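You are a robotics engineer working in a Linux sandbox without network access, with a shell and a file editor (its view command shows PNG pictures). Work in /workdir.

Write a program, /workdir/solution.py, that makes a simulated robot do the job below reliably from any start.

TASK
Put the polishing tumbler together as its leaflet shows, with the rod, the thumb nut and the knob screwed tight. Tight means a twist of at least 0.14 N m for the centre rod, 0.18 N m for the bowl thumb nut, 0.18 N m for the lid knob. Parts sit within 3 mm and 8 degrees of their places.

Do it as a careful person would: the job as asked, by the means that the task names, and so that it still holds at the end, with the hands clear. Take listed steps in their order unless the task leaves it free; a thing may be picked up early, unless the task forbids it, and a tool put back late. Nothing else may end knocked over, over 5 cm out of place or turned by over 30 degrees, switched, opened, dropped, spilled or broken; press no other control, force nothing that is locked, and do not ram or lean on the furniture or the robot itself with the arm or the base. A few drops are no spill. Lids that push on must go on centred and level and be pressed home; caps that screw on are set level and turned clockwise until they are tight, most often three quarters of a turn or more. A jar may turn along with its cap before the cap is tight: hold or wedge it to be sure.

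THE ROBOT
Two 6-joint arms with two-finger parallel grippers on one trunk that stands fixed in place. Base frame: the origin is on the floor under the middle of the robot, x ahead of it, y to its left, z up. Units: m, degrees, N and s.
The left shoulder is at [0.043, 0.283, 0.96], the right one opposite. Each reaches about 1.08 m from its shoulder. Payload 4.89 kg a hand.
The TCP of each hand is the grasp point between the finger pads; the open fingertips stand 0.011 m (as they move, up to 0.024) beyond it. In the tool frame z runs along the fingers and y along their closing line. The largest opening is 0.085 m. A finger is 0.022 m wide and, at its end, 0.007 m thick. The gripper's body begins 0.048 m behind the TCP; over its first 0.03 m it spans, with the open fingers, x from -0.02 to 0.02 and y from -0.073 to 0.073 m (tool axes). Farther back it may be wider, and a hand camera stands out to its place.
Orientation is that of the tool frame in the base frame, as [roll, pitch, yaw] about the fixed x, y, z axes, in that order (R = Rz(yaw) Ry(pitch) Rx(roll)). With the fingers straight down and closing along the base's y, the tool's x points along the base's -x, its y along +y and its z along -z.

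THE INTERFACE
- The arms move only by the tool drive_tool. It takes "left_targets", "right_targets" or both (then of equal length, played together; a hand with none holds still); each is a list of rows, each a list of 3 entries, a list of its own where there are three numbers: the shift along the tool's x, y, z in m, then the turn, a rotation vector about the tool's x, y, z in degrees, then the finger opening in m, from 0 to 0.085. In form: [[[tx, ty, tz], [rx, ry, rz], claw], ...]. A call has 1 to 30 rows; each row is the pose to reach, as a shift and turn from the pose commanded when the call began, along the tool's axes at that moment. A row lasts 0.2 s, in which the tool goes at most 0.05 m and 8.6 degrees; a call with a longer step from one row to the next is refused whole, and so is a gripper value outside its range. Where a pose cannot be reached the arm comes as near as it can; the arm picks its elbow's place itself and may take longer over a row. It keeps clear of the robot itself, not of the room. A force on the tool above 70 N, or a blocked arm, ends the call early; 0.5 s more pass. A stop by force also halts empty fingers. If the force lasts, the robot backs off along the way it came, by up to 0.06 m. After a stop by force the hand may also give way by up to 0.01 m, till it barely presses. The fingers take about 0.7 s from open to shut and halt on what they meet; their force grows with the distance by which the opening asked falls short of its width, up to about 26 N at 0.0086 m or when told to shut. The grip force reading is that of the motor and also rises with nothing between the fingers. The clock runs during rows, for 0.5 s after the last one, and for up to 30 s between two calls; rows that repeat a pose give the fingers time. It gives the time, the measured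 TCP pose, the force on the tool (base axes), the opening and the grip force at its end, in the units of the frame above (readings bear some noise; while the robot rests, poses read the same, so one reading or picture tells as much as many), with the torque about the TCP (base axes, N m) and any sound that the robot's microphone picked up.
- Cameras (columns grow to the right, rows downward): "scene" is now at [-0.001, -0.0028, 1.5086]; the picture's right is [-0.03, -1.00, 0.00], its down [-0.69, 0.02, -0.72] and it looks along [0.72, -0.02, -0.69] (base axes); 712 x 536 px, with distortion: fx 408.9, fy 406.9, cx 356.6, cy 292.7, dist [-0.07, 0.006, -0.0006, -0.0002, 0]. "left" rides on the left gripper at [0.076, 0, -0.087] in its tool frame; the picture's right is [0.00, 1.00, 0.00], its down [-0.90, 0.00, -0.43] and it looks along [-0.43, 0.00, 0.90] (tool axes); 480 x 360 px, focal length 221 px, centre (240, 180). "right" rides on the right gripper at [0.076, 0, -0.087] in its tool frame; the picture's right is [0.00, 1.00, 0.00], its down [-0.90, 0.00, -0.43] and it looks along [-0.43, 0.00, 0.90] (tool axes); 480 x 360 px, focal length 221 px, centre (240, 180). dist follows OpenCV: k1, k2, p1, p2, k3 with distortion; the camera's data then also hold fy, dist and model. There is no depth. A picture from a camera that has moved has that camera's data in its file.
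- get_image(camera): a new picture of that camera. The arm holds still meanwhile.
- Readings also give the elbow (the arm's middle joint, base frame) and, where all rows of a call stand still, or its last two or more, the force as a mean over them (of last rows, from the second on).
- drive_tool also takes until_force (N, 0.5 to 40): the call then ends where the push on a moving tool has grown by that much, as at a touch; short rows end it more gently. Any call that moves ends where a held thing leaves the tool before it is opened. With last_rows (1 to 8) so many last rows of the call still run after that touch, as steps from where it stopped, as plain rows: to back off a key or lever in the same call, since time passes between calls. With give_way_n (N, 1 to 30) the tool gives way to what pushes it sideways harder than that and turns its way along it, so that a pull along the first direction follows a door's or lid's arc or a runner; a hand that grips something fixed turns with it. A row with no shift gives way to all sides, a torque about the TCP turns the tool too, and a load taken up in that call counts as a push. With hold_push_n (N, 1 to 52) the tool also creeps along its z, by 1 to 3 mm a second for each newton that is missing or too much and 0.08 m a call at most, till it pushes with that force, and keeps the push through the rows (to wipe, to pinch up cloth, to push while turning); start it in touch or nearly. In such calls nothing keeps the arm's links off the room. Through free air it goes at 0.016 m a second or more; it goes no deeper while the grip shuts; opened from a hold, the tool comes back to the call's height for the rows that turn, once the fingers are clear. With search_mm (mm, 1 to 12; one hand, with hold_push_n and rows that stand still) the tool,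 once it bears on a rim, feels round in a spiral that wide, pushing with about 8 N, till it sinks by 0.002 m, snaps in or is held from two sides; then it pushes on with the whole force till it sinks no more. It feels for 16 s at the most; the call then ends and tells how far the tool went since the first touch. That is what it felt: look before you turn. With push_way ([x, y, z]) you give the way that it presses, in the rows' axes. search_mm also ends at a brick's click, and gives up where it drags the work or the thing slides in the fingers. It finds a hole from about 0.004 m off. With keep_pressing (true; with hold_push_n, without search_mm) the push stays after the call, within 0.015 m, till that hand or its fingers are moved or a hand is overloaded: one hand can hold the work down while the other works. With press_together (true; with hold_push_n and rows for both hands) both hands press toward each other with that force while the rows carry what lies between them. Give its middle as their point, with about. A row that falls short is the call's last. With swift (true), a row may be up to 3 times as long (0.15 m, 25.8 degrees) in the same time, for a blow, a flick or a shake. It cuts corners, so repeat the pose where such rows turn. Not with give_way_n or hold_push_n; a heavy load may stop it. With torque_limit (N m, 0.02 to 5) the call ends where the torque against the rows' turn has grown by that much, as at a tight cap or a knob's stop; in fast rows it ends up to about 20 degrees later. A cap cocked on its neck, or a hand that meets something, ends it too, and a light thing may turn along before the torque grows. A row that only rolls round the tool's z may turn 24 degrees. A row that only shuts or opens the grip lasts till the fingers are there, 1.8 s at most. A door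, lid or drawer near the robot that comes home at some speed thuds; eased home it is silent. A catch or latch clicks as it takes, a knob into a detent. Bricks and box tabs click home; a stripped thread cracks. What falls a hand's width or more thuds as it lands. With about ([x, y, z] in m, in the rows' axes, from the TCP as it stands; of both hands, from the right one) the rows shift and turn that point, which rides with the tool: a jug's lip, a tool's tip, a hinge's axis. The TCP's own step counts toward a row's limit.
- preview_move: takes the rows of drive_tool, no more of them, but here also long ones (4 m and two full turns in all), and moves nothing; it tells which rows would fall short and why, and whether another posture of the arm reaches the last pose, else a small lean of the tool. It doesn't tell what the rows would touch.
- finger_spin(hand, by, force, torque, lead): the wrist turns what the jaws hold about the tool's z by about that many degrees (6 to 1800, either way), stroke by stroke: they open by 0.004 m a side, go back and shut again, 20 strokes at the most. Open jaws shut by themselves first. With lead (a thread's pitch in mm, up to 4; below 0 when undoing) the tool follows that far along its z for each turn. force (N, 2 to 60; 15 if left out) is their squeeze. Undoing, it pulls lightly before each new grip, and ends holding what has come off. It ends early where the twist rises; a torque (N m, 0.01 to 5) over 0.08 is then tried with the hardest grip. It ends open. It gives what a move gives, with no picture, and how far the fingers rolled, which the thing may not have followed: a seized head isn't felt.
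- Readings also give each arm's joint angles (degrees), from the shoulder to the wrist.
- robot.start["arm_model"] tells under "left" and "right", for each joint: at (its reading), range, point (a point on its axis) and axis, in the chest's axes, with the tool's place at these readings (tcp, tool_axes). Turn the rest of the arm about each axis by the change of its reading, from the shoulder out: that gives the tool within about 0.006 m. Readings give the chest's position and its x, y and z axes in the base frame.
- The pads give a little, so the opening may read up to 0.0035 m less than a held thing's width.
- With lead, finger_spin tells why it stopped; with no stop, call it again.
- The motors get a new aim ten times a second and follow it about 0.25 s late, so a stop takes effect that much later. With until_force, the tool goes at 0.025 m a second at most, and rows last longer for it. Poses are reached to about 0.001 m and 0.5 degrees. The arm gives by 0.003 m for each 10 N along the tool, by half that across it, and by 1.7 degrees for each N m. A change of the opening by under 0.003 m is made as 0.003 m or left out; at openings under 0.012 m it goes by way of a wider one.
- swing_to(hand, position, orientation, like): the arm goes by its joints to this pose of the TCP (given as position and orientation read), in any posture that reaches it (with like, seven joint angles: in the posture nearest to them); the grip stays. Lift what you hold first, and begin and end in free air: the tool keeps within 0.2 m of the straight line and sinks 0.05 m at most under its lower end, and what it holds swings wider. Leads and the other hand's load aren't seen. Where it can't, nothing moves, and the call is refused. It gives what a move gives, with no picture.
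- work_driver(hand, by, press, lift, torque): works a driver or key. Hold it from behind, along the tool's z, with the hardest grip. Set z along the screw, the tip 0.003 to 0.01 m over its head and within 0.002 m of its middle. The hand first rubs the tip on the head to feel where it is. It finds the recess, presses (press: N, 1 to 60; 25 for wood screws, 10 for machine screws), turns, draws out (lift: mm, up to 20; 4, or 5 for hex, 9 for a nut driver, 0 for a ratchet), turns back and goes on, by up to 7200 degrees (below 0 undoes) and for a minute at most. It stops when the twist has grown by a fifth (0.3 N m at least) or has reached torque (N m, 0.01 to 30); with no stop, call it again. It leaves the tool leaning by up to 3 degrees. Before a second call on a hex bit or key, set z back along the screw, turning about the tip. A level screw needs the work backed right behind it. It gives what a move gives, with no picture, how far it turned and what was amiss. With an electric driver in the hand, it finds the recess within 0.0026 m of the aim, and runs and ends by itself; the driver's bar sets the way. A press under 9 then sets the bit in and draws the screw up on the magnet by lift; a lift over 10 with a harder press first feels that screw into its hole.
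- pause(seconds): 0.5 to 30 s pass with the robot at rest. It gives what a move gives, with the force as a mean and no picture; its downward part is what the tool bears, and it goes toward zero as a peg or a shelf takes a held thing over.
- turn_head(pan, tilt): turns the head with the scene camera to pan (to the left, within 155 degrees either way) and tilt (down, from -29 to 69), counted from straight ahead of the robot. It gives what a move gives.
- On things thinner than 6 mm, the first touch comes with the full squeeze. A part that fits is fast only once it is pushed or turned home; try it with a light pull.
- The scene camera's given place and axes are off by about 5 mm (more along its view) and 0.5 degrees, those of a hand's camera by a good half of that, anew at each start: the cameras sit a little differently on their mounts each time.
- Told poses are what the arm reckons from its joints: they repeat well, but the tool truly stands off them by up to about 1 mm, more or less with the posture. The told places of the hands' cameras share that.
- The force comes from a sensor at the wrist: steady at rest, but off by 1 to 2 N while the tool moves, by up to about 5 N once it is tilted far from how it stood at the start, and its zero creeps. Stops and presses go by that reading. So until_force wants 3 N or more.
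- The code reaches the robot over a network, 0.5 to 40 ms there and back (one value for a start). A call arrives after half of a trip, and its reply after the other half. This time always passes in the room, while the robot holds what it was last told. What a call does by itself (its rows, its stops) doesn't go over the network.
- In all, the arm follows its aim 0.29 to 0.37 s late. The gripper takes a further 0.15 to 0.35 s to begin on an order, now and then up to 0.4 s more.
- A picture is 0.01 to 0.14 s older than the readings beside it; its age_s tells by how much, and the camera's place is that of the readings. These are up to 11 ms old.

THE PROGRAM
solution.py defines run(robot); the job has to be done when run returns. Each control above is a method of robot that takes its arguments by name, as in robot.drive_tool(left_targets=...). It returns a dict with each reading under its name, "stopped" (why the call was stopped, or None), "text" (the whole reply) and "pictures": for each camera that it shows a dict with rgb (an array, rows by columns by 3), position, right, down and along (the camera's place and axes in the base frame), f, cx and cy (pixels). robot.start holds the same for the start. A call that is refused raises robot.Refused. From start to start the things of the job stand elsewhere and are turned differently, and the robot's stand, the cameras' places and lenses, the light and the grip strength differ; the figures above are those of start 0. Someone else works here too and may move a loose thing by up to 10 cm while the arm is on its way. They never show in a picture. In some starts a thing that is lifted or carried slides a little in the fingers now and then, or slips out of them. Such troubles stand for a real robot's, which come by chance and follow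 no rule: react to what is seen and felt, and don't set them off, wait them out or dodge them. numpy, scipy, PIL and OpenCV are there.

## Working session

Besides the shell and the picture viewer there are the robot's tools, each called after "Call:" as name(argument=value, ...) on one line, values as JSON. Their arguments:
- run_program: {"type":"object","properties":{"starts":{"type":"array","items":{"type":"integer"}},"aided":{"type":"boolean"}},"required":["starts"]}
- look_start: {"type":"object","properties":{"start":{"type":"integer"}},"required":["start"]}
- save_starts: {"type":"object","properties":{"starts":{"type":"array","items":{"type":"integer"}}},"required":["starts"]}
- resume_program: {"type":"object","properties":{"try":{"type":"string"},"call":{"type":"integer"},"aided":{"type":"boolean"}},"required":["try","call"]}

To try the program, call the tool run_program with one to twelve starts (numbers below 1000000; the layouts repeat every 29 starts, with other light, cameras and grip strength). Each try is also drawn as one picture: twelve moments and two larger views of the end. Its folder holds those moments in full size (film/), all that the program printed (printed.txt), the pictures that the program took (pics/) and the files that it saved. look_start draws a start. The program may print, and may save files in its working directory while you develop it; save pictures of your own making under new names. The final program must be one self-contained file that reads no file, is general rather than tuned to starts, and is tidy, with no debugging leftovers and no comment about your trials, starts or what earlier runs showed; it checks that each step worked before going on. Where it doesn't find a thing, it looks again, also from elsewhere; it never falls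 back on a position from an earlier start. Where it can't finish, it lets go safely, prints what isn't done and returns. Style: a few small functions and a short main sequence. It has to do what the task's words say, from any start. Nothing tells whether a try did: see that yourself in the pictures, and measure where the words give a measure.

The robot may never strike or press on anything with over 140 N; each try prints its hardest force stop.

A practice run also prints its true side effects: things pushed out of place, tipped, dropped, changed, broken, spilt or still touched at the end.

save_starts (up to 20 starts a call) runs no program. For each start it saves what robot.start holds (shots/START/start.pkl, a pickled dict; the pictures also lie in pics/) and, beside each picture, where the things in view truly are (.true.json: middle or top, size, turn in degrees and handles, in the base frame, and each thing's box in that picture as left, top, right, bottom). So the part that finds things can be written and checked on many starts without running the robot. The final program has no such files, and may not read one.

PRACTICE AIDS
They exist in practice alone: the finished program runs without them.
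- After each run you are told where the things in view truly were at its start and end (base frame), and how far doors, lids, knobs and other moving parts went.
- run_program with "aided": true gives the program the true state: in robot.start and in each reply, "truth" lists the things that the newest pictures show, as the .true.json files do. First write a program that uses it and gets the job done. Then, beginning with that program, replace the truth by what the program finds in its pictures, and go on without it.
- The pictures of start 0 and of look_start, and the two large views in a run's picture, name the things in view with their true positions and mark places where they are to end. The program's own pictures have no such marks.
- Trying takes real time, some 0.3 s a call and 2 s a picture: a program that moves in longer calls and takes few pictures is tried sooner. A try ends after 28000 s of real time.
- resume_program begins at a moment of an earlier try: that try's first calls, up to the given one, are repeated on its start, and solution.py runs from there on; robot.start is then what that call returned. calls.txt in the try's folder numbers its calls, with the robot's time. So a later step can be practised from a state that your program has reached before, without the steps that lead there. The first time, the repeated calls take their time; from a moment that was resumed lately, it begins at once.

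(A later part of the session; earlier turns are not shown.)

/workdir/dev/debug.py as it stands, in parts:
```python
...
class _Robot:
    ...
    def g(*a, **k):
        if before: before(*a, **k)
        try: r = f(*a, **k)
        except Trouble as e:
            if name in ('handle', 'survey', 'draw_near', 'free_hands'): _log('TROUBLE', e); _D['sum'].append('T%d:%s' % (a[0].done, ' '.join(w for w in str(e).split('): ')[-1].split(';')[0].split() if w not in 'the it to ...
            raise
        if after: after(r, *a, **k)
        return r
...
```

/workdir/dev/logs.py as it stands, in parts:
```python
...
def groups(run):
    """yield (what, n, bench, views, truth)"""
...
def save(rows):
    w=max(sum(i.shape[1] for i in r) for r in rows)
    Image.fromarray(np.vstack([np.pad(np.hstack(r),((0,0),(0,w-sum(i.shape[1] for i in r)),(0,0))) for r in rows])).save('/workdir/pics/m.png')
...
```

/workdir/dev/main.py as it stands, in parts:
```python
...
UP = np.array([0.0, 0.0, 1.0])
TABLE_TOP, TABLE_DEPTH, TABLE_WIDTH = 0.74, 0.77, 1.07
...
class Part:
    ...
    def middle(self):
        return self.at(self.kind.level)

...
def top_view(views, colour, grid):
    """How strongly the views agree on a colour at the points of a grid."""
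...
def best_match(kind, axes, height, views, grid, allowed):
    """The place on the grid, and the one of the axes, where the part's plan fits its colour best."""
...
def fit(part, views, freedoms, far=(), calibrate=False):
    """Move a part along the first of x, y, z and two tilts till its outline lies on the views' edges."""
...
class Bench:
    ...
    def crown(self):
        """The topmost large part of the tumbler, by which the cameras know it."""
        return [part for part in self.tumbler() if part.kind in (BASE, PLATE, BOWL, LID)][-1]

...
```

```bash
cd /workdir && cat dev/logs.py dev/ed.py; cat dev/t14.py; cat dev/t13.py
```

```text
import sys,pickle,glob; sys.path.insert(0,'/workdir/dev')
import main
from main import *
from PIL import Image
np.set_printoptions(suppress=True,linewidth=220,precision=1)
TN={'base': 'tumbler base', 'spring': 'coil spring', 'motor plate': 'motor plate', 'cushion': 'rubber cushion', 'centre rod': 'centre rod', 'bowl': 'tumbler bowl', 'thumb nut': 'bowl thumb nut', 'lid': 'tumbler lid', 'washer': 'lid washer', 'knob': 'lid knob'}
KN={k.name:k for k in LEAFLET+[BASE]}
def groups(run):
    """yield (what, n, bench, views, truth)"""
    L=pickle.load(open(f'/workdir/runs/{run}/log.pkl','rb'))
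    class R: start=L['start']
    b=Bench(R); G=[]
    for p in L['pics']:
        if not G or G[-1][0] is not p['tag']: G.append((p['tag'],[]))
        G[-1][1].append(p)
    for tag,P in G:
        def load(tag=tag,P=P):
            A={a.side:a for a in b.arms}
            if tag[1]:
                S=pickle.loads(tag[1]); b.done=S['done']
                b.base=S['base'] and Part(BASE,S['base'][0],UP,S['base'][1])
                b.loose=[Part(KN[n],f,a,t) for n,f,a,t in S['loose']]
                for k,a in A.items(): a.mount,a.tint=S['mount'][k],S['tint'][k]
            V=[]
            for p in P:
                p=dict(p,rgb=cv2.imdecode(p['png'],1)); a=A[p['side']]
                if a.tint is None: a.tint=table_tint(p['rgb'])
                V.append(View(p,a))
            return b,V
        name=None
        if tag[0].startswith('inspect'): name=pickle.loads(tag[1])['loose'][int(tag[0].split()[1])][0]
        T={}
        for p in P:
            for t in p['truth'] or []: T[(t['name'],*np.round(t['centre'],2))]=t
        yield tag[0],name,P[-1]['n'],load,list(T.values())
def crop(v,c,r=60,size=300,parts=(),m=None):
    u=v.project(c); s=size/(2*r)
    M=np.array([[s,0,-(u[0]-r)*s],[0,s,-(u[1]-r)*s]])
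    src=v.picture['rgb'] if m is None else np.dstack([((v.maps[m]+1)*127)]*2+[(v.maps[m]*v.clear+1)*127]).astype(np.uint8)
    im=cv2.warpAffine(src,M,(size,size),flags=cv2.INTER_CUBIC)
    for p in parts:
        for q in outline(p,v,True)[1]: cv2.circle(im,tuple(((q-u+r)*s).round().astype(int).tolist()),1,(0,255,255) if m is None else (255,0,0),-1)
    return im
def save(rows):
    w=max(sum(i.shape[1] for i in r) for r in rows)
    Image.fromarray(np.vstack([np.pad(np.hstack(r),((0,0),(0,w-sum(i.shape[1] for i in r)),(0,0))) for r in rows])).save('/workdir/pics/m.png')
if __name__=='__main__':
    rows=[]
    for a in sys.argv[1:]:
        run,n=a.split(':')[:2]; r=int((a.split(':')+[60])[2])
        for what,name,k,load,T in groups(run):
            if name and k>=int(n):
                b,V=load(); p=b.loose[int(what.split()[1])]
                c=p.at(p.kind.height/2)
                rows.append([crop(v,c,r,260) for v in V[:3]]+[crop(v,c,r,260,m=p.kind.colour,parts=[p]) for v in V[:3]]); break
    save(rows)
class Ed:
    def __init__(s,f='/workdir/dev/main.py'): s.f=f; s.t=open(f).read()
    def __enter__(s): return s
    def __exit__(s,e,*a):
        if not e: open(s.f,'w').write(s.t)
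    def r(s,a,b):
        assert s.t.count(a)==1,(s.t.count(a),a); s.t=s.t.replace(a,b)
    def span(s,a,b,new):
        i=s.t.index(a); j=s.t.index(b,i); s.t=s.t[:i]+new+s.t[j:]
    def fn(s,name,new):
        i=s.t.index('\ndef '+name+'(')+1; j=s.t.find('\n\n\n',i)
        s.t=s.t[:i]+new.strip('\n')+(s.t[j:] if j>0 else '\n') if new else s.t[:i]+s.t[j+3:]
# offline survey check on logs:  t14.py first|all runs...
from logs import *
import time
def err(p,T):
    c=p.at(p.kind.height/2); T=[t for t in T if t['name']==TN[p.kind.name]]
    if not T: return 999,'?'
    t=min(T,key=lambda t:norm(c-t['centre'])); return norm(c-t['centre'])*1000,t['tilt']
if __name__=='__main__':
  for run in sys.argv[2:]:
    k=0
    for what,name,n,load,T in groups(run):
        if what=='survey':
            k+=1
            if sys.argv[1]=='first' and k>1: break
            if sys.argv[1].isdigit() and n<int(sys.argv[1]): continue
            b,V=load(); t0=time.time()
            if len(V)<8: continue
            main.survey_views=lambda bench: V
            try: survey(b)
            except Trouble as e: print(run,n,e); continue
            print(run,n,'done',b.done,' '.join('%s %.2f/%.0f%s'%(p.kind.name.split()[-1],p.score,err(p,T)[0],'!!' if err(p,T)[0]>20 else '') for p in b.loose),'missing',len(LEAFLET)-b.done-len(b.loose),'%.0fs'%(time.time()-t0),flush=True)
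            if sys.argv[1].isdigit(): break
# planner check from logged first surveys: t13.py kinds runs...
from logs import *
import time,os
def bench_of(run):
    what,name,n,load,T=next(groups(run)); b,V=load(); f=f'/workdir/dev/cache_{run}.pkl'
    if not os.path.exists(f):
        main.survey_views=lambda bench: V
        survey(b); g=b.table.grid
        boards=b.boards
        pickle.dump((b.table,b.base.foot,b.scenery,b.spots,boards,[(p.kind.name,p.foot,p.axis,p.score) for p in b.loose]),open(f,'wb'))
    b.table,foot,b.scenery,b.spots,b.boards,L=pickle.load(open(f,'rb'))
    for a in b.arms: a.table=b.table
    b.base=Part(BASE,foot,UP); b.loose=[Part(KN[n],f,a,0,s) for n,f,a,s in L]
    a=b.arms[1]; b.base.foot+=a.within(b.base.at(250),down(heading(b.base.foot-a.shoulder)))-b.base.at(250); b.gauged_by=b.turner=a
    return b
def fake_inspect(b,arm,p): pass
main.inspect=fake_inspect; main.gauge=lambda b,arm: setattr(b,'gauged_by',arm)
def play(b):
    o=''; t1=time.time()
    for _ in range(5):
        try: p,g,goal,final=next_move(b)
        except Trouble: o+=' NONE'; p=[p for p in b.loose if p.kind is LEAFLET[b.done]][0]; break
        o+=' %s%d:%s%.0f>%.0f'%(p.kind.name[-4:].strip(),tilt(p.axis),g.arm.side[0],tilt(-g.axes[:,2]),tilt(-g.bringing(goal)[1][:,2]))+('(w%d o%d c%d)'%(g.width*1000,g.opening*1000,g.cost) if p.kind is ROD else '')+'b%d'%(g.bite*1000)+('' if final else str((goal.foot*1000).astype(int)))
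        p.foot,p.axis=goal.foot,goal.axis
        if final: break
    b.loose.remove(p); return o+' %.0fs'%(time.time()-t1)
if __name__=='__main__':
  for run in sys.argv[2:]:
    b=bench_of(run); out=[]
    for i,k in enumerate(LEAFLET):
        b.done=i
        if sys.argv[1]=='all' or any(w in k.name for w in sys.argv[1].split(',')): out.append(play(b))
        else: b.loose.remove([p for p in b.loose if p.kind is k][0])
    print(run[4:],' |'.join(out),flush=True)
```

```bash
cd /workdir && for s in 29 41 33; do echo == $s; grep -n "FELT lid" runs/020_start$s/printed.txt | head -1; awk '/FELT lid/{f=1} f' runs/020_start$s/printed.txt | cut -c1-230 | head -42; done; grep -h "pick tool" -A3 runs/0*/printed.txt | grep -A3 "width 26" | grep gripped | awk '{print $5}' | sort -n | tr '\n' ' '
```

```text
== 29
243:[1769 #623]   FELT lid 0.6
[1769 #623]   FELT lid 0.6
[1769 #624]   seat lid at [850.3 -35.6 153. ] tilt 0 hd 0 turn -32.5 sc 0.00 | ERR [ 0.3  0.4 -0.5] tilt 0 turn 69
[1788 #633] inspect right washer at [ 749.9 -381.3   15.7] tilt 0 hd 0 turn 0.0 sc 0.86 | ERR [ 0.9 -0.3  0.2] tilt 0 turn 48
[1788 #633]   pick tool tilt 0 roll 7 width 26 open 38 bite 5.0 cost 38
[1798 #637]   gripped w 24.8 [ 750.3 -381.4   39.6]
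[1801 #639] TROUBLE DROP
washer: DROP
[1830 #659]   survey base at [850.2 -35.7   0. ] tilt 0 hd 0 turn -32.5 sc 0.00
[1830 #659]   survey washer at [ 756.4 -377.7   14.1] tilt 0 hd 0 turn 0.0 sc 0.62
[1830 #659]   survey knob at [ 831. -415.    8.] tilt 0 hd 0 turn 0.0 sc 0.86
[1847 #665] gauge right lid at [850.2 -35.7 153. ] tilt 0 hd 0 turn -32.5 sc 0.00 | ERR [ 0.2  0.3 -0.5] tilt 0 turn 69 mount [-1.5 -0.   2.1 -2.9 -1.2 -1.2]
[1862 #672] inspect right washer at [ 756.3 -376.9   19.1] tilt 60 hd 44 turn 0.0 sc 0.95 | ERR [0.9 0.6 0.3] tilt 61 turn 78
[1862 #672]   pick tool tilt 51 roll -28 width 26 open 38 bite 3.3 cost 130
[1872 #676] TROUBLE the fingers missed the washer
washer: the fingers missed the washer
[1873 #677]       r drive_tool ['until_force'] [ 771.  -362.5   34.6] F [-0.2, 2.5, 0.7] w 21.6 stopped in row 3 (right hand): touch
[1874 #678]       r drive_tool ['until_force'] [ 771.  -362.5   34.6] F [0.0, 2.4, 0.1] w 21.6 stopped in row 3 (right hand): touch
[1906 #699]   survey base at [850.3 -35.7   0. ] tilt 0 hd 0 turn -32.5 sc 0.00
[1906 #699]   survey washer at [ 755.8 -378.    14. ] tilt 0 hd 0 turn 0.0 sc 0.66
[1906 #699]   survey knob at [ 831.3 -415.3    8. ] tilt 0 hd 0 turn 0.0 sc 0.87
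[1923 #705] gauge right lid at [850.3 -35.6 153. ] tilt 0 hd 0 turn -32.5 sc 0.00 | ERR [ 0.3  0.4 -0.5] tilt 0 turn 69 mount [-1.5 -0.   2.1 -2.9 -1.2 -1.2]
[1938 #712] inspect right washer at [ 756.2 -376.8   19. ] tilt 60 hd 45 turn 0.0 sc 0.97 | ERR [ 0.8 -0.3  0.3] tilt 61 turn 78
[1938 #712]   pick tool tilt 51 roll 151 width 26 open 38 bite 3.3 cost 195
[1952 #716] TROUBLE the fingers missed the washer
washer: the fingers missed the washer
[1953 #717]       r drive_tool ['until_force'] [ 770.8 -362.4   34.8] F [0.2, 3.0, 0.6] w 21.6 stopped in row 3 (right hand): touch
[1954 #718]       r drive_tool ['until_force'] [ 770.8 -362.4   34.8] F [0.0, 3.2, 0.5] w 21.6 stopped in row 3 (right hand): touch
[1987 #739]   survey base at [850.8 -35.5   0. ] tilt 0 hd 0 turn -32.5 sc 0.00
[1987 #739]   survey washer at [ 756.4 -377.7   14.2] tilt 0 hd 0 turn 0.0 sc 0.62
[1987 #739]   survey knob at [ 831.1 -415.3    8. ] tilt 0 hd 0 turn 0.0 sc 0.84
[2004 #745] gauge right lid at [850.2 -35.8 153. ] tilt 0 hd 0 turn -32.5 sc 0.00 | ERR [ 0.2  0.2 -0.5] tilt 0 turn 69 mount [-1.5 -0.   2.1 -2.9 -1.2 -1.2]
[2019 #752] inspect right washer at [ 755.8 -377.1   19.1] tilt 60 hd 44 turn 0.0 sc 0.96 | ERR [ 0.4 -0.6  0.3] tilt 61 turn 78
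[2019 #752]   pick tool tilt 51 roll -28 width 26 open 38 bite 3.3 cost 280
[2030 #756] TROUBLE the fingers missed the washer
washer: the fingers missed the washer
[2031 #757]       r drive_tool ['until_force'] [ 770.1 -362.1   34.6] F [0.7, 2.5, 1.1] w 21.6 stopped in row 3 (right hand): touch
[2032 #758]       r drive_tool ['until_force'] [ 770.1 -362.    34.6] F [0.4, 2.5, 0.8] w 21.6 stopped in row 3 (right hand): touch
[2062 #779]   survey base at [850.7 -35.3   0. ] tilt 0 hd 0 turn -32.5 sc 0.00
[2062 #779]   survey washer at [ 755.9 -377.1   14.8] tilt 0 hd 0 turn 0.0 sc 0.62
[2062 #779]   survey knob at [ 830.8 -415.1    8. ] tilt 0 hd 0 turn 0.0 sc 0.80
[2081 #785] gauge right lid at [850.1 -35.7 153. ] tilt 0 hd 0 turn -32.5 sc 0.00 | ERR [ 0.1  0.3 -0.5] tilt 0 turn 69 mount [-1.5 -0.   2.1 -2.9 -1.2 -1.2]
[2096 #792] inspect right washer at [ 755.3 -376.8   19.1] tilt 61 hd 45 turn 0.0 sc 0.96 | ERR [-0.2 -0.3  0.3] tilt 61 turn 78
== 41
197:[1384 #472]   FELT lid 0.6
[1384 #472]   FELT lid 0.6
[1384 #473]   seat lid at [802.7 -86.3 153. ] tilt 0 hd 0 turn -39.0 sc 0.00 | ERR [ 0.7 -0.3 -0.5] tilt 0 turn 54
[1402 #482] inspect right washer at [ 655.6 -425.4   16.4] tilt 0 hd 0 turn 0.0 sc 0.90 | ERR [ 0.6 -0.4  0.9] tilt 0 turn 45
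[1402 #482]   pick tool tilt 0 roll 1 width 26 open 38 bite 5.0 cost 38
[1412 #486]   gripped w 24.8 [ 656.3 -425.6   39.6]
[1416 #488] TROUBLE DROP
washer: DROP
[1445 #508]   survey base at [803.6 -86.4   0. ] tilt 0 hd 0 turn -39.0 sc 0.00
[1445 #508]   survey washer at [ 625.3 -406.8    7.5] tilt 0 hd 0 turn 0.0 sc 0.89
[1445 #508]   survey knob at [ 740.5 -461.2    8. ] tilt 0 hd 0 turn 0.0 sc 0.85
[1462 #514] gauge right lid at [802.6 -86.5 153. ] tilt 0 hd 0 turn -39.0 sc 0.00 | ERR [ 0.6 -0.5 -0.5] tilt 0 turn 54 mount [ 0.1  0.8  0.5 -1.4 -0.1 -0.1]
[1477 #521] inspect right washer at [ 625.9 -407.6    7.5] tilt 0 hd 0 turn 0.0 sc 0.92 | ERR [ 0.9 -0.6  0. ] tilt 180 turn 35
[1477 #521]   pick tool tilt 0 roll 3 width 26 open 38 bite 3.7 cost 49
[1485 #525] TROUBLE the fingers missed the washer
washer: the fingers missed the washer
[1486 #526]       r drive_tool ['until_force'] [ 626.1 -408.3   32.8] F [0.2, 0.2, 0.6] w 22.3 stopped in row 3 (right hand): touch
[1488 #527]       r drive_tool ['until_force'] [ 626.1 -408.3   32.8] F [-0.1, 0.2, 1.0] w 22.3 stopped in row 3 (right hand): touch
[1517 #548]   survey base at [802.8 -85.9   0. ] tilt 0 hd 0 turn -39.0 sc 0.00
[1517 #548]   survey washer at [ 624.6 -407.     7.5] tilt 0 hd 0 turn 0.0 sc 0.86
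[1517 #548]   survey knob at [ 740.  -461.2    8. ] tilt 0 hd 0 turn 0.0 sc 0.80
[1534 #554] gauge right lid at [802.6 -86.3 153. ] tilt 0 hd 0 turn -39.0 sc 0.00 | ERR [ 0.6 -0.3 -0.5] tilt 0 turn 54 mount [ 0.1  0.8  0.5 -1.4 -0.1 -0.1]
[1549 #561] inspect right washer at [ 625.6 -407.8    7.5] tilt 0 hd 0 turn 0.0 sc 0.91 | ERR [0.6 0.2 0. ] tilt 180 turn 36
[1549 #561]   pick tool tilt 0 roll -42 width 26 open 38 bite 3.7 cost 49
[1557 #565] TROUBLE the fingers missed the washer
washer: the fingers missed the washer
[1558 #566]       r drive_tool ['until_force'] [ 625.1 -408.4   32.5] F [0.7, 0.7, 1.3] w 22.3 stopped in row 3 (right hand): touch
[1559 #567]       r drive_tool ['until_force'] [ 625.3 -408.3   32.5] F [0.9, 0.5, 0.4] w 22.3 stopped in row 3 (right hand): touch
[1590 #588]   survey base at [803.4 -86.6   0. ] tilt 0 hd 0 turn -39.0 sc 0.00
[1590 #588]   survey washer at [ 625.6 -407.3    7.5] tilt 0 hd 0 turn 0.0 sc 0.84
[1590 #588]   survey knob at [ 740.7 -461.     8. ] tilt 0 hd 0 turn 0.0 sc 0.86
[1608 #594] gauge right lid at [802.6 -86.4 153. ] tilt 0 hd 0 turn -39.0 sc 0.00 | ERR [ 0.6 -0.4 -0.5] tilt 0 turn 54 mount [ 0.1  0.8  0.5 -1.4 -0.1 -0.1]
[1622 #601] inspect right washer at [ 625.7 -408.     7.5] tilt 0 hd 0 turn 0.0 sc 0.92 | ERR [0.7 0.  0. ] tilt 180 turn 37
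[1622 #601]   pick tool tilt 0 roll 48 width 26 open 38 bite 3.7 cost 49
[1632 #605] TROUBLE the fingers missed the washer
washer: the fingers missed the washer
[1634 #606]       r drive_tool ['until_force'] [ 626.7 -407.6   32.2] F [0.0, 0.2, 0.2] w 22.3 stopped in row 3 (right hand): touch
[1634 #607]       r drive_tool ['until_force'] [ 626.6 -407.8   32.1] F [0.0, -0.2, 1.3] w 22.3 stopped in row 3 (right hand): touch
[1664 #628]   survey base at [803.2 -86.4   0. ] tilt 0 hd 0 turn -39.0 sc 0.00
[1664 #628]   survey washer at [ 626.5 -407.     7.5] tilt 0 hd 0 turn 0.0 sc 0.90
[1664 #628]   survey knob at [ 740.7 -461.     8. ] tilt 0 hd 0 turn 0.0 sc 0.84
[1682 #634] gauge right lid at [802.8 -86.4 153. ] tilt 0 hd 0 turn -39.0 sc 0.00 | ERR [ 0.8 -0.4 -0.5] tilt 0 turn 54 mount [ 0.1  0.8  0.5 -1.4 -0.1 -0.1]
[1696 #641] inspect right washer at [ 626.4 -407.4    7.5] tilt 0 hd 0 turn 0.0 sc 0.93 | ERR [ 0.4 -0.4  0. ] tilt 180 turn 37
== 33
279:[1752 #659]   FELT lid -0.5
[1752 #659]   FELT lid -0.5
[1752 #660]   seat lid at [ 595.2 -492.3  153. ] tilt 0 hd 0 turn -11.2 sc 0.00 | ERR [0.2 0.7 0.5] tilt 0 turn 21
[1770 #669] inspect right washer at [ 254.4 -662.8   15.9] tilt 0 hd 0 turn 0.0 sc 0.92 | ERR [0.4 0.2 0.4] tilt 0 turn 2
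[1770 #669]   pick tool tilt 10 roll -2 width 26 open 38 bite 3.1 cost 62
[1779 #673]   gripped w 25.1 [ 255.2 -666.    41. ]
[1783 #675] TROUBLE DROP
washer: DROP
[1806 #694]   survey base at [ 593.9 -496.5    0. ] tilt 0 hd 0 turn -11.2 sc 0.00
[1806 #694]   survey washer at [ 237.1 -634.5    7.5] tilt 0 hd 0 turn 0.0 sc 0.94
[1806 #694]   survey knob at [ 324.6 -767.8    8. ] tilt 0 hd 0 turn 0.0 sc 0.85
[1823 #700] gauge right lid at [ 594.9 -492.5  153. ] tilt 0 hd 0 turn -11.2 sc 0.00 | ERR [-0.1  0.5  0.5] tilt 0 turn 21 mount [ 0.9  1.1 -3.4 -2.7 -2.  -0.9]
[1838 #707] inspect right washer at [ 236.5 -634.5    7.5] tilt 0 hd 0 turn 0.0 sc 0.94 | ERR [ 0.5 -0.5  0. ] tilt 180 turn 68
[1854 #713] inspect right washer at [ 236.4 -634.5    7.5] tilt 0 hd 0 turn 0.0 sc 0.92 | ERR [ 0.4 -0.5  0. ] tilt 180 turn 68
[1854 #713] TROUBLE no hand gets at the washer
washer: no hand gets at the washer
[1879 #730]   survey base at [ 595.  -497.7    0. ] tilt 0 hd 0 turn -11.2 sc 0.00
[1879 #730]   survey washer at [  468.6 -1108.1    19.5] tilt 64 hd -134 turn 0.0 sc 0.33
[1879 #730]   survey knob at [ 324.2 -766.9    8. ] tilt 0 hd 0 turn 0.0 sc 0.85
[1923 #736] gauge right lid at [ 594.8 -492.5  153. ] tilt 0 hd 0 turn -11.2 sc 0.00 | ERR [-0.2  0.5  0.5] tilt 0 turn 21 mount [ 0.9  1.1 -3.4 -2.7 -2.  -0.9]
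[1939 #743] TROUBLE the washer is not where it was
washer: the washer is not where it was
[1963 #760]   survey base at [ 598.4 -496.2    0. ] tilt 0 hd 0 turn -11.2 sc 0.00
[1963 #760]   survey washer at [ 236.8 -634.7    7.5] tilt 0 hd 0 turn 0.0 sc 0.94
[1963 #760]   survey knob at [ 324.5 -767.8    8. ] tilt 0 hd 0 turn 0.0 sc 0.83
[1981 #766] gauge right lid at [ 594.7 -492.6  153. ] tilt 0 hd 0 turn -11.2 sc 0.00 | ERR [-0.3  0.4  0.5] tilt 0 turn 21 mount [ 0.9  1.1 -3.4 -2.7 -2.  -0.9]
[1996 #773] inspect right washer at [ 236.4 -634.4    7.5] tilt 0 hd 0 turn 0.0 sc 0.92 | ERR [ 0.4 -0.4  0. ] tilt 180 turn 68
[2012 #779] inspect right washer at [ 236.5 -634.5    7.5] tilt 0 hd 0 turn 0.0 sc 0.93 | ERR [ 0.5 -0.5  0. ] tilt 180 turn 68
[2012 #779] TROUBLE no hand gets at the washer
washer: no hand gets at the washer
[2037 #796]   survey base at [ 597.4 -496.9    0. ] tilt 0 hd 0 turn -11.2 sc 0.00
[2037 #796]   survey knob at [ 324.4 -767.6    8. ] tilt 0 hd 0 turn 0.0 sc 0.85
[2037 #796] TROUBLE the washer is not to be seen
washer: the washer is not to be seen
[2069 #813]   survey base at [ 597.5 -496.7    0. ] tilt 0 hd 0 turn -11.2 sc 0.00
[2069 #813]   survey washer at [ 236.8 -634.3    7.5] tilt 0 hd 0 turn 0.0 sc 0.94
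[2069 #813]   survey knob at [ 324.6 -767.7    8. ] tilt 0 hd 0 turn 0.0 sc 0.87
[2086 #819] gauge right lid at [ 594.6 -492.5  153. ] tilt 0 hd 0 turn -11.2 sc 0.00 | ERR [-0.4  0.5  0.5] tilt 0 turn 21 mount [ 0.9  1.1 -3.4 -2.7 -2.  -0.9]
[2101 #826] inspect right washer at [ 236.3 -634.6    7.5] tilt 0 hd 0 turn 0.0 sc 0.94 | ERR [ 0.3 -0.6  0. ] tilt 180 turn 68
[2116 #832] inspect right washer at [ 236.4 -634.5    7.5] tilt 0 hd 0 turn 0.0 sc 0.93 | ERR [ 0.4 -0.5  0. ] tilt 180 turn 68
[2116 #832] TROUBLE no hand gets at the washer
washer: no hand gets at the washer
[2140 #849]   survey base at [ 594.8 -492.5    0. ] tilt 0 hd 0 turn -11.2 sc 0.00
23.0 23.6 24.4 24.4 24.8 24.8 24.8 24.8 24.8 24.9 24.9 25.0 25.1 25.2 25.2 25.2 25.2 25.3 25.4 25.4 26.0 26.0 26.0 26.1 
```

```bash
cd /workdir && awk '/DROP/{f=1} f' runs/020_start39/printed.txt | grep -v "survey \(bowl\|motor\|lid\|cushion\|washer\|thumb\|knob\|centre\)" | cut -c1-200 | head -50; echo; grep -n -i "plate\|TROUBLE" runs/020_start42/printed.txt | cut -c1-220 | head -50
```

```text
[ 102 #47] TROUBLE DROP
spring: DROP
[ 131 #67]   survey base at [777.4 -17.3   0. ] tilt 0 hd 0 turn -41.5 sc 0.00
[ 131 #67]   survey spring at [758.6  91.8   8.5] tilt 90 hd -100 turn 0.0 sc 0.81
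[ 131 #67]   survey spring at [798.1 106.1   7. ] tilt 0 hd 0 turn 0.0 sc 0.80
[ 131 #67]   survey spring at [774.5 173.5   7. ] tilt 0 hd 0 turn 0.0 sc 0.77
[ 131 #67]   survey spring at [869.3 -12.6   8.5] tilt 90 hd -82 turn 0.0 sc 0.46
[ 153 #73] gauge right base at [777.4 -16.7   0. ] tilt 0 hd 0 turn -41.5 sc 0.00 | ERR [0.4 0.3 0. ] tilt 0 turn 48 mount [-1.4 -2.8 -3.9 -3.3 -0.8 -0.1]
[ 167 #79] inspect right spring at [798.  107.3   7. ] tilt 0 hd 0 turn 0.0 sc 0.57 | ERR [-0.   0.3 -1. ] tilt 0 turn 52
[ 167 #79]   pick tool tilt 0 roll -33 width 17 open 29 bite 15.0 cost 36
[ 177 #83]   gripped w 17.7 [797.9 107.2  45.2]
[ 182 #87]   in hand spring at [816.6 -51.5  74.4] tilt 0 hd 49 turn 78.7 sc 0.57 | ERR [-0.3 -0.5 -0.6] tilt 0 turn 40 tool tilt 0 yaw 48 w 17.7
[ 185 #88]       r drive_tool ['until_force'] [816.9 -51.   87.1] F [-0.2, -0.5, 0.7] w 17.7 stopped in row 16 (right hand): touch
[ 187 #89]       r drive_tool ['until_force'] [816.6 -51.1  87.1] F [-0.1, -0.5, 1.1] w 17.7 stopped in row 3 (right hand): touch
[ 187 #89]   lowered [ 0.3  0.2 -1.1]
[ 187 #89]   inserted [ 0.3  0.2 -1.1]
[ 193 #93]       r drive_tool ['until_force'] [815.9 -51.1 105. ] F [0.1, -0.6, 1.3] w 7.5 stopped in row 12 (right hand): touch
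[ 194 #94]       r drive_tool ['until_force'] [816.4 -50.9 105.1] F [0.2, 0.4, 0.3] w 7.5 stopped in row 3 (right hand): touch
[ 194 #94]   FELT spring 0.9
[ 194 #95]   seat spring at [816.4 -51.2  50. ] tilt 0 hd 0 turn -41.5 sc 0.00 | ERR [-0.6 -0.2  0. ] tilt 0 turn 40
[ 212 #104] inspect right spring at [775.2 173.8   7. ] tilt 0 hd 0 turn 0.0 sc 0.63 | ERR [ 0.2 -0.2 -1. ] tilt 0 turn 14
[ 212 #104]   pick tool tilt 10 roll 1 width 17 open 29 bite 13.0 cost 42
[ 220 #108]   gripped w 16.8 [772.3 172.1  46.5]
[ 224 #112]   in hand spring at [812.8  22.9  92. ] tilt 0 hd -165 turn 18.6 sc 0.63 | ERR [-0.3 -0.2 -1. ] tilt 0 turn 27 tool tilt 10 yaw 48 w 16.8
[ 230 #113]       r drive_tool ['until_force'] [809.3  19.3  88.3] F [0.2, 0.3, 0.6] w 16.8 stopped in row 25 (right hand): touch
[ 232 #114]       r drive_tool ['until_force'] [809.3  19.3  88.3] F [0.1, 0.1, 0.7] w 16.8 stopped in row 3 (right hand): touch
[ 232 #114]   lowered [-0.4 -0.4 -1.2]
[ 232 #114]   inserted [-0.4 -0.4 -1.2]
[ 238 #118]       r drive_tool ['until_force'] [812.1  21.8 105.1] F [-0.1, -0.3, 1.3] w 8.1 stopped in row 13 (right hand): touch
[ 240 #119]       r drive_tool ['until_force'] [811.4  22.2 105. ] F [-0.1, 0.1, 0.8] w 8.1 stopped in row 3 (right hand): touch
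[ 240 #119]   FELT spring 0.8
[ 240 #120]   seat spring at [811.9  22.2  50. ] tilt 0 hd 0 turn -41.5 sc 0.00 | ERR [-0.1 -0.8  0. ] tilt 0 turn 27
[ 259 #128] gauge left base at [776.8 -17.2   0. ] tilt 0 hd 0 turn -41.5 sc 0.00 | ERR [-0.2 -0.2  0. ] tilt 0 turn 48 mount [-0.6 -1.2 -6.2 -1.1  0.9  0.4]
[ 272 #134] inspect left spring at [759.2  91.2   8.5] tilt 90 hd -100 turn 0.0 sc 0.53 | ERR [-0.3 -1.6  0.5] tilt 90 turn 41
[ 272 #134]   pick tool tilt 45 roll -79 width 17 open 29 bite 5.5 cost 118
[ 286 #138]   gripped w 16.8 [759.6  93.7  25.3]
[ 293 #142]   in hand spring at [737.9  17.3 122.3] tilt 180 hd 53 turn 20.8 sc 0.53 | ERR [ 1.  -0.6 -1.7] tilt 179 turn 88 tool tilt 45 yaw 21 w 16.8
[ 299 #143]       l drive_tool ['until_force'] [722.3  11.6  81.4] F [0.8, 0.3, 2.0] w 16.8 stopped in row 25 (left hand): touch
[ 300 #144]       l drive_tool ['until_force'] [722.3  11.3  81.3] F [0.8, 0.7, 1.8] w 16.8 stopped in row 3 (left hand): touch
[ 300 #144]   lowered [ 0.1  0.  -1.2]
[ 300 #144]   inserted [ 0.1  0.  -1.2]
[ 307 #148]       l drive_tool ['until_force'] [738.2  17.3 104.5] F [-0.4, 1.0, 1.0] w 8.1 stopped in row 12 (left hand): touch
[ 309 #149]       l drive_tool ['until_force'] [738.2  17.2 104.5] F [-0.2, 0.9, 1.3] w 8.1 stopped in row 4 (left hand): touch
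[ 309 #149]   FELT spring 0.3
[ 309 #150]   seat spring at [737.9  17.3  50. ] tilt 0 hd 0 turn -41.5 sc 0.00 | ERR [ 0.9 -0.7  0. ] tilt 180 turn 88
[ 329 #159] gauge right base at [777.5 -16.8   0. ] tilt 0 hd 0 turn -41.5 sc 0.00 | ERR [0.5 0.2 0. ] tilt 0 turn 48 mount [-1.4 -2.8 -3.9 -3.3 -0.8 -0.1]
[ 342 #165] inspect right spring at [870.6 -12.    8.5] tilt 90 hd -87 turn 0.0 sc 0.67 | ERR [-0.7  0.   0.5] tilt 90 turn 48
[ 357 #171] inspect right spring at [872.1 -41.7   8.5] tilt 90 hd 92 turn 0.0 sc 0.68 | ERR [-0.4  0.3  0.5] tilt 90 turn 48
[ 357 #171] TROUBLE no hand gets at the spring
spring: no hand gets at the spring

3:[  28 #19]   survey motor plate at [913.3 220.2   8. ] tilt 0 hd 0 turn 0.0 sc 0.75
70:[ 323 #155] inspect left motor plate at [914.5 220.    8. ] tilt 0 hd 0 turn 45.2 sc 0.97 | ERR [-0.5 -0.   0.5] tilt 0 turn 45
73:[ 338 #161] TROUBLE DROP
74:motor plate: DROP
77:[ 368 #182]   survey motor plate at [923.8 227.4  24.8] tilt 49 hd -145 turn 0.0 sc 0.89
85:[ 422 #195] inspect right motor plate at [924.1 227.3  24.5] tilt 48 hd -146 turn 33.0 sc 0.95 | ERR [-0.4  1.5  0.9] tilt 48 turn 53
88:[ 446 #203]   in hand motor plate at [870.  -71.7  92.3] tilt 0 hd -114 turn 46.5 sc 0.95 | ERR [-0.1  0.2 -0.2] tilt 1 turn 68 tool tilt 20 yaw -120 w 32.0
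98:[ 481 #213]   FELT motor plate 0.1
99:[ 481 #214]   seat motor plate at [869.4 -72.4  30. ] tilt 0 hd 0 turn -31.5 sc 0.00 | ERR [-1.6  3.6  0.5] tilt 0 turn 74
100:[ 500 #222] gauge right motor plate at [870.4 -75.3  30. ] tilt 0 hd 0 turn -31.5 sc 0.00 | ERR [-0.6  0.7  0.5] tilt 0 turn 74 mount [ 0.1 -0.8  6.9 -1.9 -3.1 -2.8]
104:[ 532 #236] TROUBLE DROP
114:[ 583 #262] gauge right motor plate at [870.4 -75.2  30. ] tilt 0 hd 0 turn -31.5 sc 0.00 | ERR [-0.6  0.8  0.5] tilt 0 turn 74 mount [ 0.1 -0.8  6.9 -1.9 -3.1 -2.8]
128:[ 684 #300] TROUBLE DROP
137:[ 741 #326] gauge right motor plate at [870.4 -75.2  30. ] tilt 0 hd 0 turn -31.5 sc 0.00 | ERR [-0.6  0.8  0.5] tilt 0 turn 74 mount [ 0.1 -0.8  6.9 -1.9 -3.1 -2.8]
138:[ 756 #334] TROUBLE the centre rod is not where it was
147:[ 823 #360] gauge left motor plate at [870.1 -75.6  30. ] tilt 0 hd 0 turn -31.5 sc 0.00 | ERR [-0.9  0.4  0.5] tilt 0 turn 74 mount [-0.5 -0.3  2.  -1.1  1.5  0.1]
148:[ 838 #367] TROUBLE the centre rod is not where it was
157:[ 899 #392] gauge right motor plate at [870.4 -75.2  30. ] tilt 0 hd 0 turn -31.5 sc 0.00 | ERR [-0.6  0.8  0.5] tilt 0 turn 74 mount [ 0.1 -0.8  6.9 -1.9 -3.1 -2.8]
158:[ 915 #400] TROUBLE the centre rod is not where it was
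167:[ 980 #425] gauge right motor plate at [870.2 -75.1  30. ] tilt 0 hd 0 turn -31.5 sc 0.00 | ERR [-0.8  0.9  0.5] tilt 0 turn 74 mount [ 0.1 -0.8  6.9 -1.9 -3.1 -2.8]
168:[ 994 #432] TROUBLE the centre rod is not where it was
170:[1027 #451] TROUBLE the tumbler is not to be seen
179:[1089 #476] gauge left motor plate at [870.  -75.7  30. ] tilt 0 hd 0 turn -31.5 sc 0.00 | ERR [-1.   0.3  0.5] tilt 0 turn 74 mount [-0.5 -0.3  2.  -1.1  1.5  0.1]
180:[1104 #483] TROUBLE the centre rod is not where it was
189:[1166 #507] gauge right motor plate at [870.4 -75.2  30. ] tilt 0 hd 0 turn -31.5 sc 0.00 | ERR [-0.6  0.8  0.5] tilt 0 turn 74 mount [ 0.1 -0.8  6.9 -1.9 -3.1 -2.8]
190:[1182 #515] TROUBLE the centre rod is not where it was
192:[1214 #534] TROUBLE the tumbler is not to be seen
201:[1274 #558] gauge right motor plate at [870.4 -75.2  30. ] tilt 0 hd 0 turn -31.5 sc 0.00 | ERR [-0.6  0.8  0.5] tilt 0 turn 74 mount [ 0.1 -0.8  6.9 -1.9 -3.1 -2.8]
202:[1290 #566] TROUBLE the centre rod is not where it was
211:[1348 #591] gauge right motor plate at [870.4 -75.1  30. ] tilt 0 hd 0 turn -31.5 sc 0.00 | ERR [-0.6  0.9  0.5] tilt 0 turn 74 mount [ 0.1 -0.8  6.9 -1.9 -3.1 -2.8]
212:[1363 #598] TROUBLE the centre rod is not where it was
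221:[1421 #623] gauge right motor plate at [870.4 -75.2  30. ] tilt 0 hd 0 turn -31.5 sc 0.00 | ERR [-0.6  0.8  0.5] tilt 0 turn 74 mount [ 0.1 -0.8  6.9 -1.9 -3.1 -2.8]
222:[1436 #631] TROUBLE the centre rod is not where it was
231:[1495 #656] gauge right motor plate at [870.5 -75.2  30. ] tilt 0 hd 0 turn -31.5 sc 0.00 | ERR [-0.5  0.8  0.5] tilt 0 turn 74 mount [ 0.1 -0.8  6.9 -1.9 -3.1 -2.8]
232:[1510 #663] TROUBLE the centre rod is not where it was
241:[1574 #689] gauge left motor plate at [870.  -75.7  30. ] tilt 0 hd 0 turn -31.5 sc 0.00 | ERR [-1.   0.3  0.5] tilt 0 turn 74 mount [-0.5 -0.3  2.  -1.1  1.5  0.1]
242:[1589 #696] TROUBLE the centre rod is not where it was
```

```bash
cd /workdir && sed -n 83,103p runs/020_start42/printed.txt | cut -c1-330; echo; awk '/no hand gets/{f=1} f' runs/020_start39/printed.txt | grep -v "survey \(bowl\|motor\|lid\|cushion\|washer\|thumb\|knob\|centre\|base\)" | cut -c1-200 | head -30; cat dev/t15.py dev/t12.py; cd dev; OMP_NUM_THREADS=1 timeout 300 python t15.py 020_start42:195:150 020_start39:165 020_start39:171
```

```text
[ 368 #182]   survey centre rod at [1058.6 -381.5   14.9] tilt 95 hd -66 turn 0.0 sc 0.57
[ 407 #188] gauge right base at [869.4 -72.4   0. ] tilt 0 hd 0 turn -31.5 sc 0.00 | ERR [-0.6  0.6  0. ] tilt 0 turn 58 mount [ 0.1 -0.8  6.9 -1.9 -3.1 -2.8]
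[ 422 #195] inspect right motor plate at [924.1 227.3  24.5] tilt 48 hd -146 turn 33.0 sc 0.95 | ERR [-0.4  1.5  0.9] tilt 48 turn 53
[ 422 #195]   pick tool tilt 28 roll -5 width 32 open 44 bite 11.0 cost 112
[ 438 #199]   gripped w 32.0 [876.2 194.5  84.2]
[ 446 #203]   in hand motor plate at [870.  -71.7  92.3] tilt 0 hd -114 turn 46.5 sc 0.95 | ERR [-0.1  0.2 -0.2] tilt 1 turn 68 tool tilt 20 yaw -120 w 32.0
[ 452 #204]       r drive_tool ['until_force'] [865.9 -77.9 121.3] F [-0.2, -1.4, -1.9] w 32.0 stopped in row 30 (right hand): touch
[ 453 #205]       r drive_tool ['until_force'] [866.  -77.8 121.2] F [-0.3, -1.2, -1.4] w 32.0 stopped in row 4 (right hand): touch
[ 453 #205]   lowered [-0.3 -0.   8.1]
[ 470 #206]       r drive_tool ['hold_push_n', 'search_mm', 'push_way'] [867.4 -81.9 113.2] F [-0.2, -0.3, -3.3] w 32.0 the right tool went since the first touch: [0.0011, -0.004, -0.008] | stopped in row 5 (right hand): it sank and bears again, or is held from two sides
[ 472 #207]       r drive_tool ['until_force'] [867.4 -81.9 113.2] F [0.2, -0.3, -2.7] w 32.0 stopped in row 4 (right hand): touch
[ 473 #208]       r drive_tool ['until_force'] [867.4 -81.8 113.2] F [-0.1, -0.4, -2.6] w 32.0 stopped in row 4 (right hand): touch
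[ 473 #208]   inserted [ 1.1 -4.   0.1]
[ 480 #212]       r drive_tool ['until_force'] [869.5 -72.4 131.3] F [-0.3, 0.4, 0.6] w 16.4 stopped in row 13 (right hand): touch
[ 481 #213]       r drive_tool ['until_force'] [869.5 -72.4 131.3] F [0.1, 0.5, 0.4] w 16.4 stopped in row 4 (right hand): touch
[ 481 #213]   FELT motor plate 0.1
[ 481 #214]   seat motor plate at [869.4 -72.4  30. ] tilt 0 hd 0 turn -31.5 sc 0.00 | ERR [-1.6  3.6  0.5] tilt 0 turn 74
[ 500 #222] gauge right motor plate at [870.4 -75.3  30. ] tilt 0 hd 0 turn -31.5 sc 0.00 | ERR [-0.6  0.7  0.5] tilt 0 turn 74 mount [ 0.1 -0.8  6.9 -1.9 -3.1 -2.8]
[ 515 #229] inspect right cushion at [744.4 220.5  20.7] tilt 0 hd 0 turn 0.0 sc 0.96 | ERR [-0.6  0.5  0.7] tilt 0 turn 45
[ 515 #229]   pick tool tilt 0 roll 33 width 30 open 42 bite 6.0 cost 33
[ 526 #233]   gripped w 28.0 [745.3 189.5  41.9]

[ 357 #171] TROUBLE no hand gets at the spring
spring: no hand gets at the spring
[ 386 #190]   survey spring at [1057.2  140.3    8.5] tilt 90 hd -102 turn 0.0 sc 0.21
[ 416 #197] gauge left base at [777.  -17.2   0. ] tilt 0 hd 0 turn -41.5 sc 0.00 | ERR [-0.  -0.2  0. ] tilt 0 turn 48 mount [-0.6 -1.2 -6.2 -1.1  0.9  0.4]
[ 431 #204] TROUBLE the spring is not where it was
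spring: the spring is not where it was
[ 464 #223]   survey spring at [872.  -12.6   8.5] tilt 90 hd -90 turn 0.0 sc 0.60
[ 487 #229] gauge right base at [777.4 -16.8   0. ] tilt 0 hd 0 turn -41.5 sc 0.00 | ERR [0.4 0.2 0. ] tilt 0 turn 48 mount [-1.4 -2.8 -3.9 -3.3 -0.8 -0.1]
[ 500 #235] inspect right spring at [871.1 -11.7   8.5] tilt 90 hd -88 turn 0.0 sc 0.61 | ERR [-0.4  0.4  0.5] tilt 90 turn 48
[ 516 #241] inspect right spring at [871.  -11.6   8.5] tilt 90 hd -88 turn 0.0 sc 0.58 | ERR [-0.6  0.4  0.5] tilt 90 turn 48
[ 516 #241] TROUBLE no hand gets at the spring
spring: no hand gets at the spring
[ 544 #259]   survey spring at [1050.1   77.1    7. ] tilt 0 hd 0 turn 0.0 sc 0.20
[ 574 #266] gauge left base at [777.  -17.2   0. ] tilt 0 hd 0 turn -41.5 sc 0.00 | ERR [-0.  -0.2  0. ] tilt 0 turn 48 mount [-0.6 -1.2 -6.2 -1.1  0.9  0.4]
[ 590 #273] TROUBLE the spring is not where it was
spring: the spring is not where it was
[ 620 #292]   survey spring at [872.9 -42.6   8.5] tilt 90 hd 96 turn 0.0 sc 0.53
[ 642 #298] gauge right base at [777.4 -16.8   0. ] tilt 0 hd 0 turn -41.5 sc 0.00 | ERR [0.4 0.2 0. ] tilt 0 turn 48 mount [-1.4 -2.8 -3.9 -3.3 -0.8 -0.1]
[ 656 #304] inspect right spring at [870.6 -12.    8.5] tilt 90 hd -87 turn 0.0 sc 0.62 | ERR [-0.6  0.   0.5] tilt 90 turn 48
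[ 672 #310] inspect right spring at [872.5 -41.5   8.5] tilt 90 hd 93 turn 0.0 sc 0.56 | ERR [-0.3  0.4  0.5] tilt 90 turn 48
[ 672 #310] TROUBLE no hand gets at the spring
spring: no hand gets at the spring
[ 703 #328]   survey spring at [1048.7   23.2   -1. ] tilt 0 hd 0 turn 0.0 sc 0.46
[ 728 #335] gauge left base at [777.  -17.1   0. ] tilt 0 hd 0 turn -41.5 sc 0.00 | ERR [ 0.  -0.1  0. ] tilt 0 turn 48 mount [-0.6 -1.2 -6.2 -1.1  0.9  0.4]
[ 744 #342] TROUBLE the spring is not where it was
spring: the spring is not where it was
[ 776 #361]   survey spring at [872.7 -41.6   8.5] tilt 90 hd 98 turn 0.0 sc 0.62
[ 798 #367] gauge right base at [777.6 -16.8   0. ] tilt 0 hd 0 turn -41.5 sc 0.00 | ERR [0.6 0.2 0. ] tilt 0 turn 48 mount [-1.4 -2.8 -3.9 -3.3 -0.8 -0.1]
[ 812 #373] inspect right spring at [871.  -11.9   8.5] tilt 90 hd -89 turn 0.0 sc 0.66 | ERR [-0.6  0.1  0.5] tilt 90 turn 48
[ 828 #379] inspect right spring at [870.7 -11.8   8.5] tilt 90 hd -87 turn 0.0 sc 0.65 | ERR [-0.4  0.2  0.5] tilt 90 turn 48
# show inspect fits:  t15.py RUN:call ...
from logs import *
from t12 import err
rows=[]
for a in sys.argv[1:]:
    run,n=a.split(':')[:2]; r=int((a.split(':')+[40])[2])
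    for what,name,k,load,T in groups(run):
        if name and k>=int(n):
            b,V=load(); part=b.loose[int(what.split()[1])]
            main.close_views=lambda *a: V
            try: inspect(b,V[0].arm,part)
            except Trouble as e: print(e)
            print(run,k,name,err(part,T)); c=part.middle
            rows.append([crop(v,c,r,260) for v in V[:3]]+[crop(v,c,r,260,m=part.kind.colour,parts=[part]) for v in V[:3]]); break
save(rows)
from logs import *
import time
rows=[]
def err(p,T):
    c=p.at(p.kind.height/2); T=[t for t in T if t['name']==TN[p.kind.name]]
    if not T: return 'no truth sc %.2f'%p.score
    t=min(T,key=lambda t:norm(c-t['centre'])); return 'sc %.2f e%s t%.0f/%d'%(p.score,(c-t['centre'])*1000,tilt(p.axis),t['tilt'])
if __name__=='__main__':
  for run in sys.argv[2:]:
    for what,name,n,load,T in groups(run):
        if name and any(w in name for w in sys.argv[1].split(',')):
            b,V=load(); part=b.loose[int(what.split()[1])]; t0=time.time()
            for view, other in product(V, b.tumbler() + b.loose):
                if other is not part and norm((other.foot - part.foot)[:2]) > 0.01: view.hide(other)
            offsets = np.dstack([*np.mgrid[-60:61, -60:61] * CELL, np.zeros((121, 121))])
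            grid = np.r_[part.middle[:2], TABLE_TOP] + offsets
            p = find(part.kind, V, grid, norm(offsets, axis=2) < 0.03, part.middle[2] - TABLE_TOP)
            q=any_way_up(p,V)
            print(run,n,name,err(p,T),'|',err(q,T) if q is not p else '','| settled',err(settle(q),T)[8:],'%.0fs'%(time.time()-t0),flush=True)
020_start42 195 motor plate sc 0.95 e[-0.4  1.5  0.9] t48/48
020_start39 165 spring sc 0.67 e[-0.7  0.   0.5] t90/90
020_start39 171 spring sc 0.68 e[-0.4  0.3  0.5] t90/90
```

View /workdir/pics/m.png

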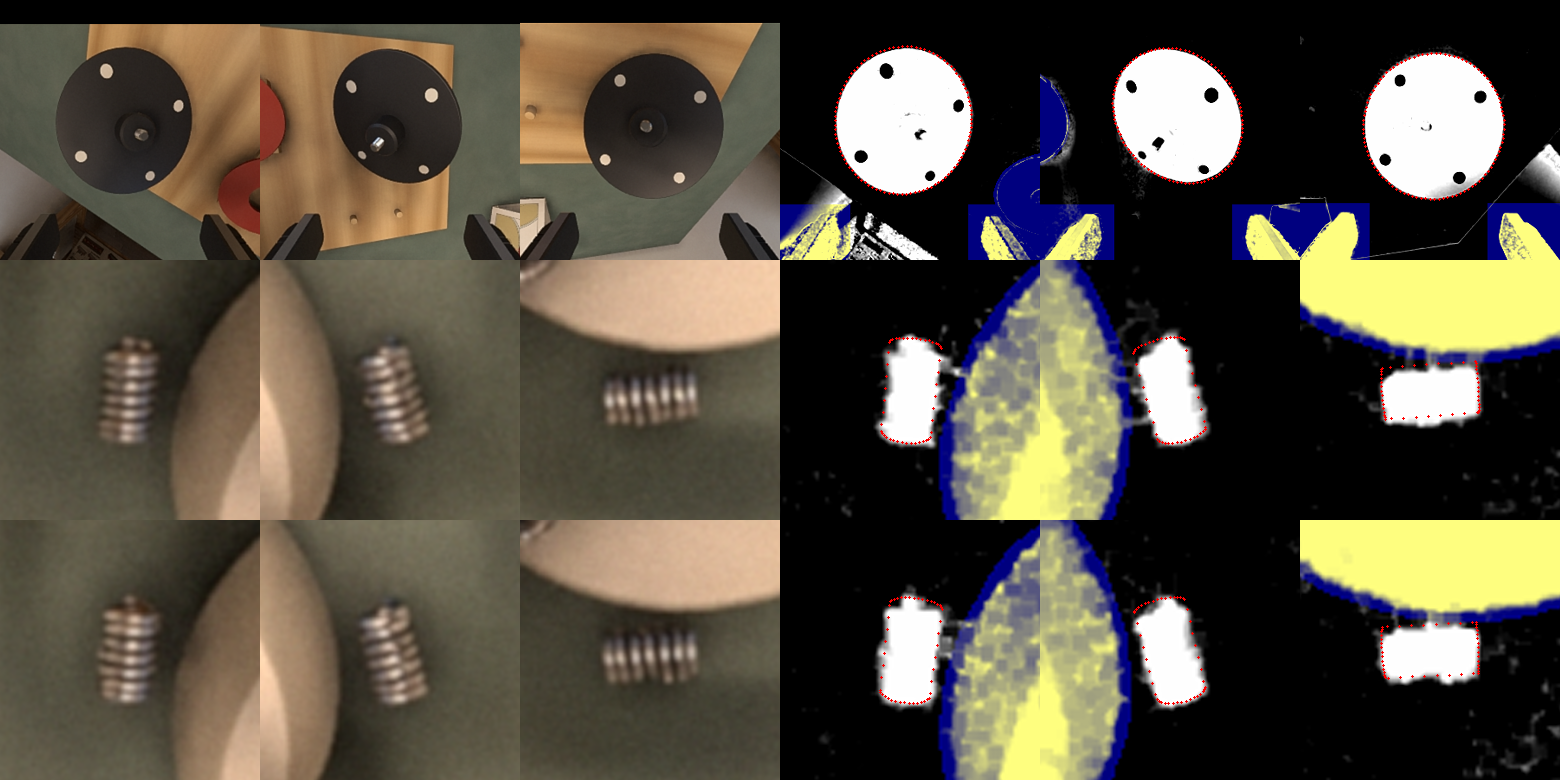

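```bash
cd /workdir/dev && cat > t21.py <<'E'
from logs import *
rows=[]
for what,name,n,load,T in groups('020_start42'):
    if what=='survey' and n in (451,534,470):
        b,V=load(); c=b.crown()
        m=best_match(c.kind,[UP],c.middle[2]-TABLE_TOP,V,b.table.grid,True); f=fit(m,V,3); g=fit(c,V,2)
        print(n,m.foot*1000,m.score,f.foot*1000,f.score,g.foot*1000,g.score)
        t=top_view(V,'black',b.table.grid+(c.middle[2]-TABLE_TOP)*UP)
        rows.append(np.dstack([(t+1)*127]*3).astype(np.uint8))
save([rows])
E
OMP_NUM_THREADS=1 timeout 300 python t21.py; cd ..; grep -h "seat motor" runs/01[04]*/printed.txt runs/020*/printed.txt | sed 's/.*hd 0//' | head -40
```

```text
451 [965.  442.5 770. ] 0.29916605 [968.  442.3 769.7] 0.28094807527545024 [870.7 -75.2 770. ] 0.7908405746159918
534 [960. 435. 770.] 0.28994438 [960.  439.8 770.7] 0.34512786431918707 [870.9 -75.3 770. ] 0.8161196217528889
 turn -33.5 sc 0.00 | ERR [-0.8 -1.7 -0.5] tilt 0 turn 56
 turn 9.2 sc 0.00 | ERR [-0.3  0.2  0.5] tilt 0 turn 10
 turn 40.5 sc 0.00 | ERR [ 0.4  0.6 -0.5] tilt 0 turn 41
 turn -35.5 sc 0.00 | ERR [-0.  -0.9  0.5] tilt 0 turn 54
 turn 34.8 sc 0.00 | ERR [-0.5  0.2 -0.5] tilt 0 turn 35
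 turn -41.8 sc 0.00 | ERR [ 0.3 -0.6  0.5] tilt 0 turn 49
 turn -38.8 sc 0.00 | ERR [ 0.1 -0.1  0.5] tilt 0 turn 51
 turn -31.8 sc 0.00 | ERR [ 1.3  0.5 -0.5] tilt 0 turn 58
 turn -37.2 sc 0.00 | ERR [-0.2 -0.4  0.5] tilt 0 turn 53
 turn -11.8 sc 0.00 | ERR [-0.4 -0.7  0.5] tilt 0 turn 79
 turn 35.8 sc 0.00 | ERR [-0.6  0.5 -0.5] tilt 0 turn 36
 turn 42.8 sc 0.00 | ERR [-0.5  0.7  0.5] tilt 0 turn 42
 turn -32.8 sc 0.00 | ERR [-0.3 -0.1  0.5] tilt 0 turn 57
 turn -44.0 sc 0.00 | ERR [0.6 0.  0.5] tilt 0 turn 47
 turn -32.5 sc 0.00 | ERR [0.4 0.3 0.5] tilt 0 turn 57
 turn 9.5 sc 0.00 | ERR [0.8 0.7 0.5] tilt 0 turn 9
 turn -11.2 sc 0.00 | ERR [0.  0.6 0.5] tilt 0 turn 79
 turn 35.8 sc 0.00 | ERR [ 0.5  0.6 -0.5] tilt 0 turn 36
 turn -35.5 sc 0.00 | ERR [ 0.1 -0.2 -0.5] tilt 0 turn 54
 turn 36.5 sc 0.00 | ERR [ 0.6 -0.2  0.5] tilt 0 turn 36
 turn -39.0 sc 0.00 | ERR [-0.6  0.6  0.5] tilt 0 turn 51
 turn -31.5 sc 0.00 | ERR [-1.6  3.6  0.5] tilt 0 turn 74
 turn -44.0 sc 0.00 | ERR [0.1 0.7 0.5] tilt 0 turn 46
 turn -44.0 sc 0.00 | ERR [ 0.  -0.1  0.5] tilt 0 turn 47
```

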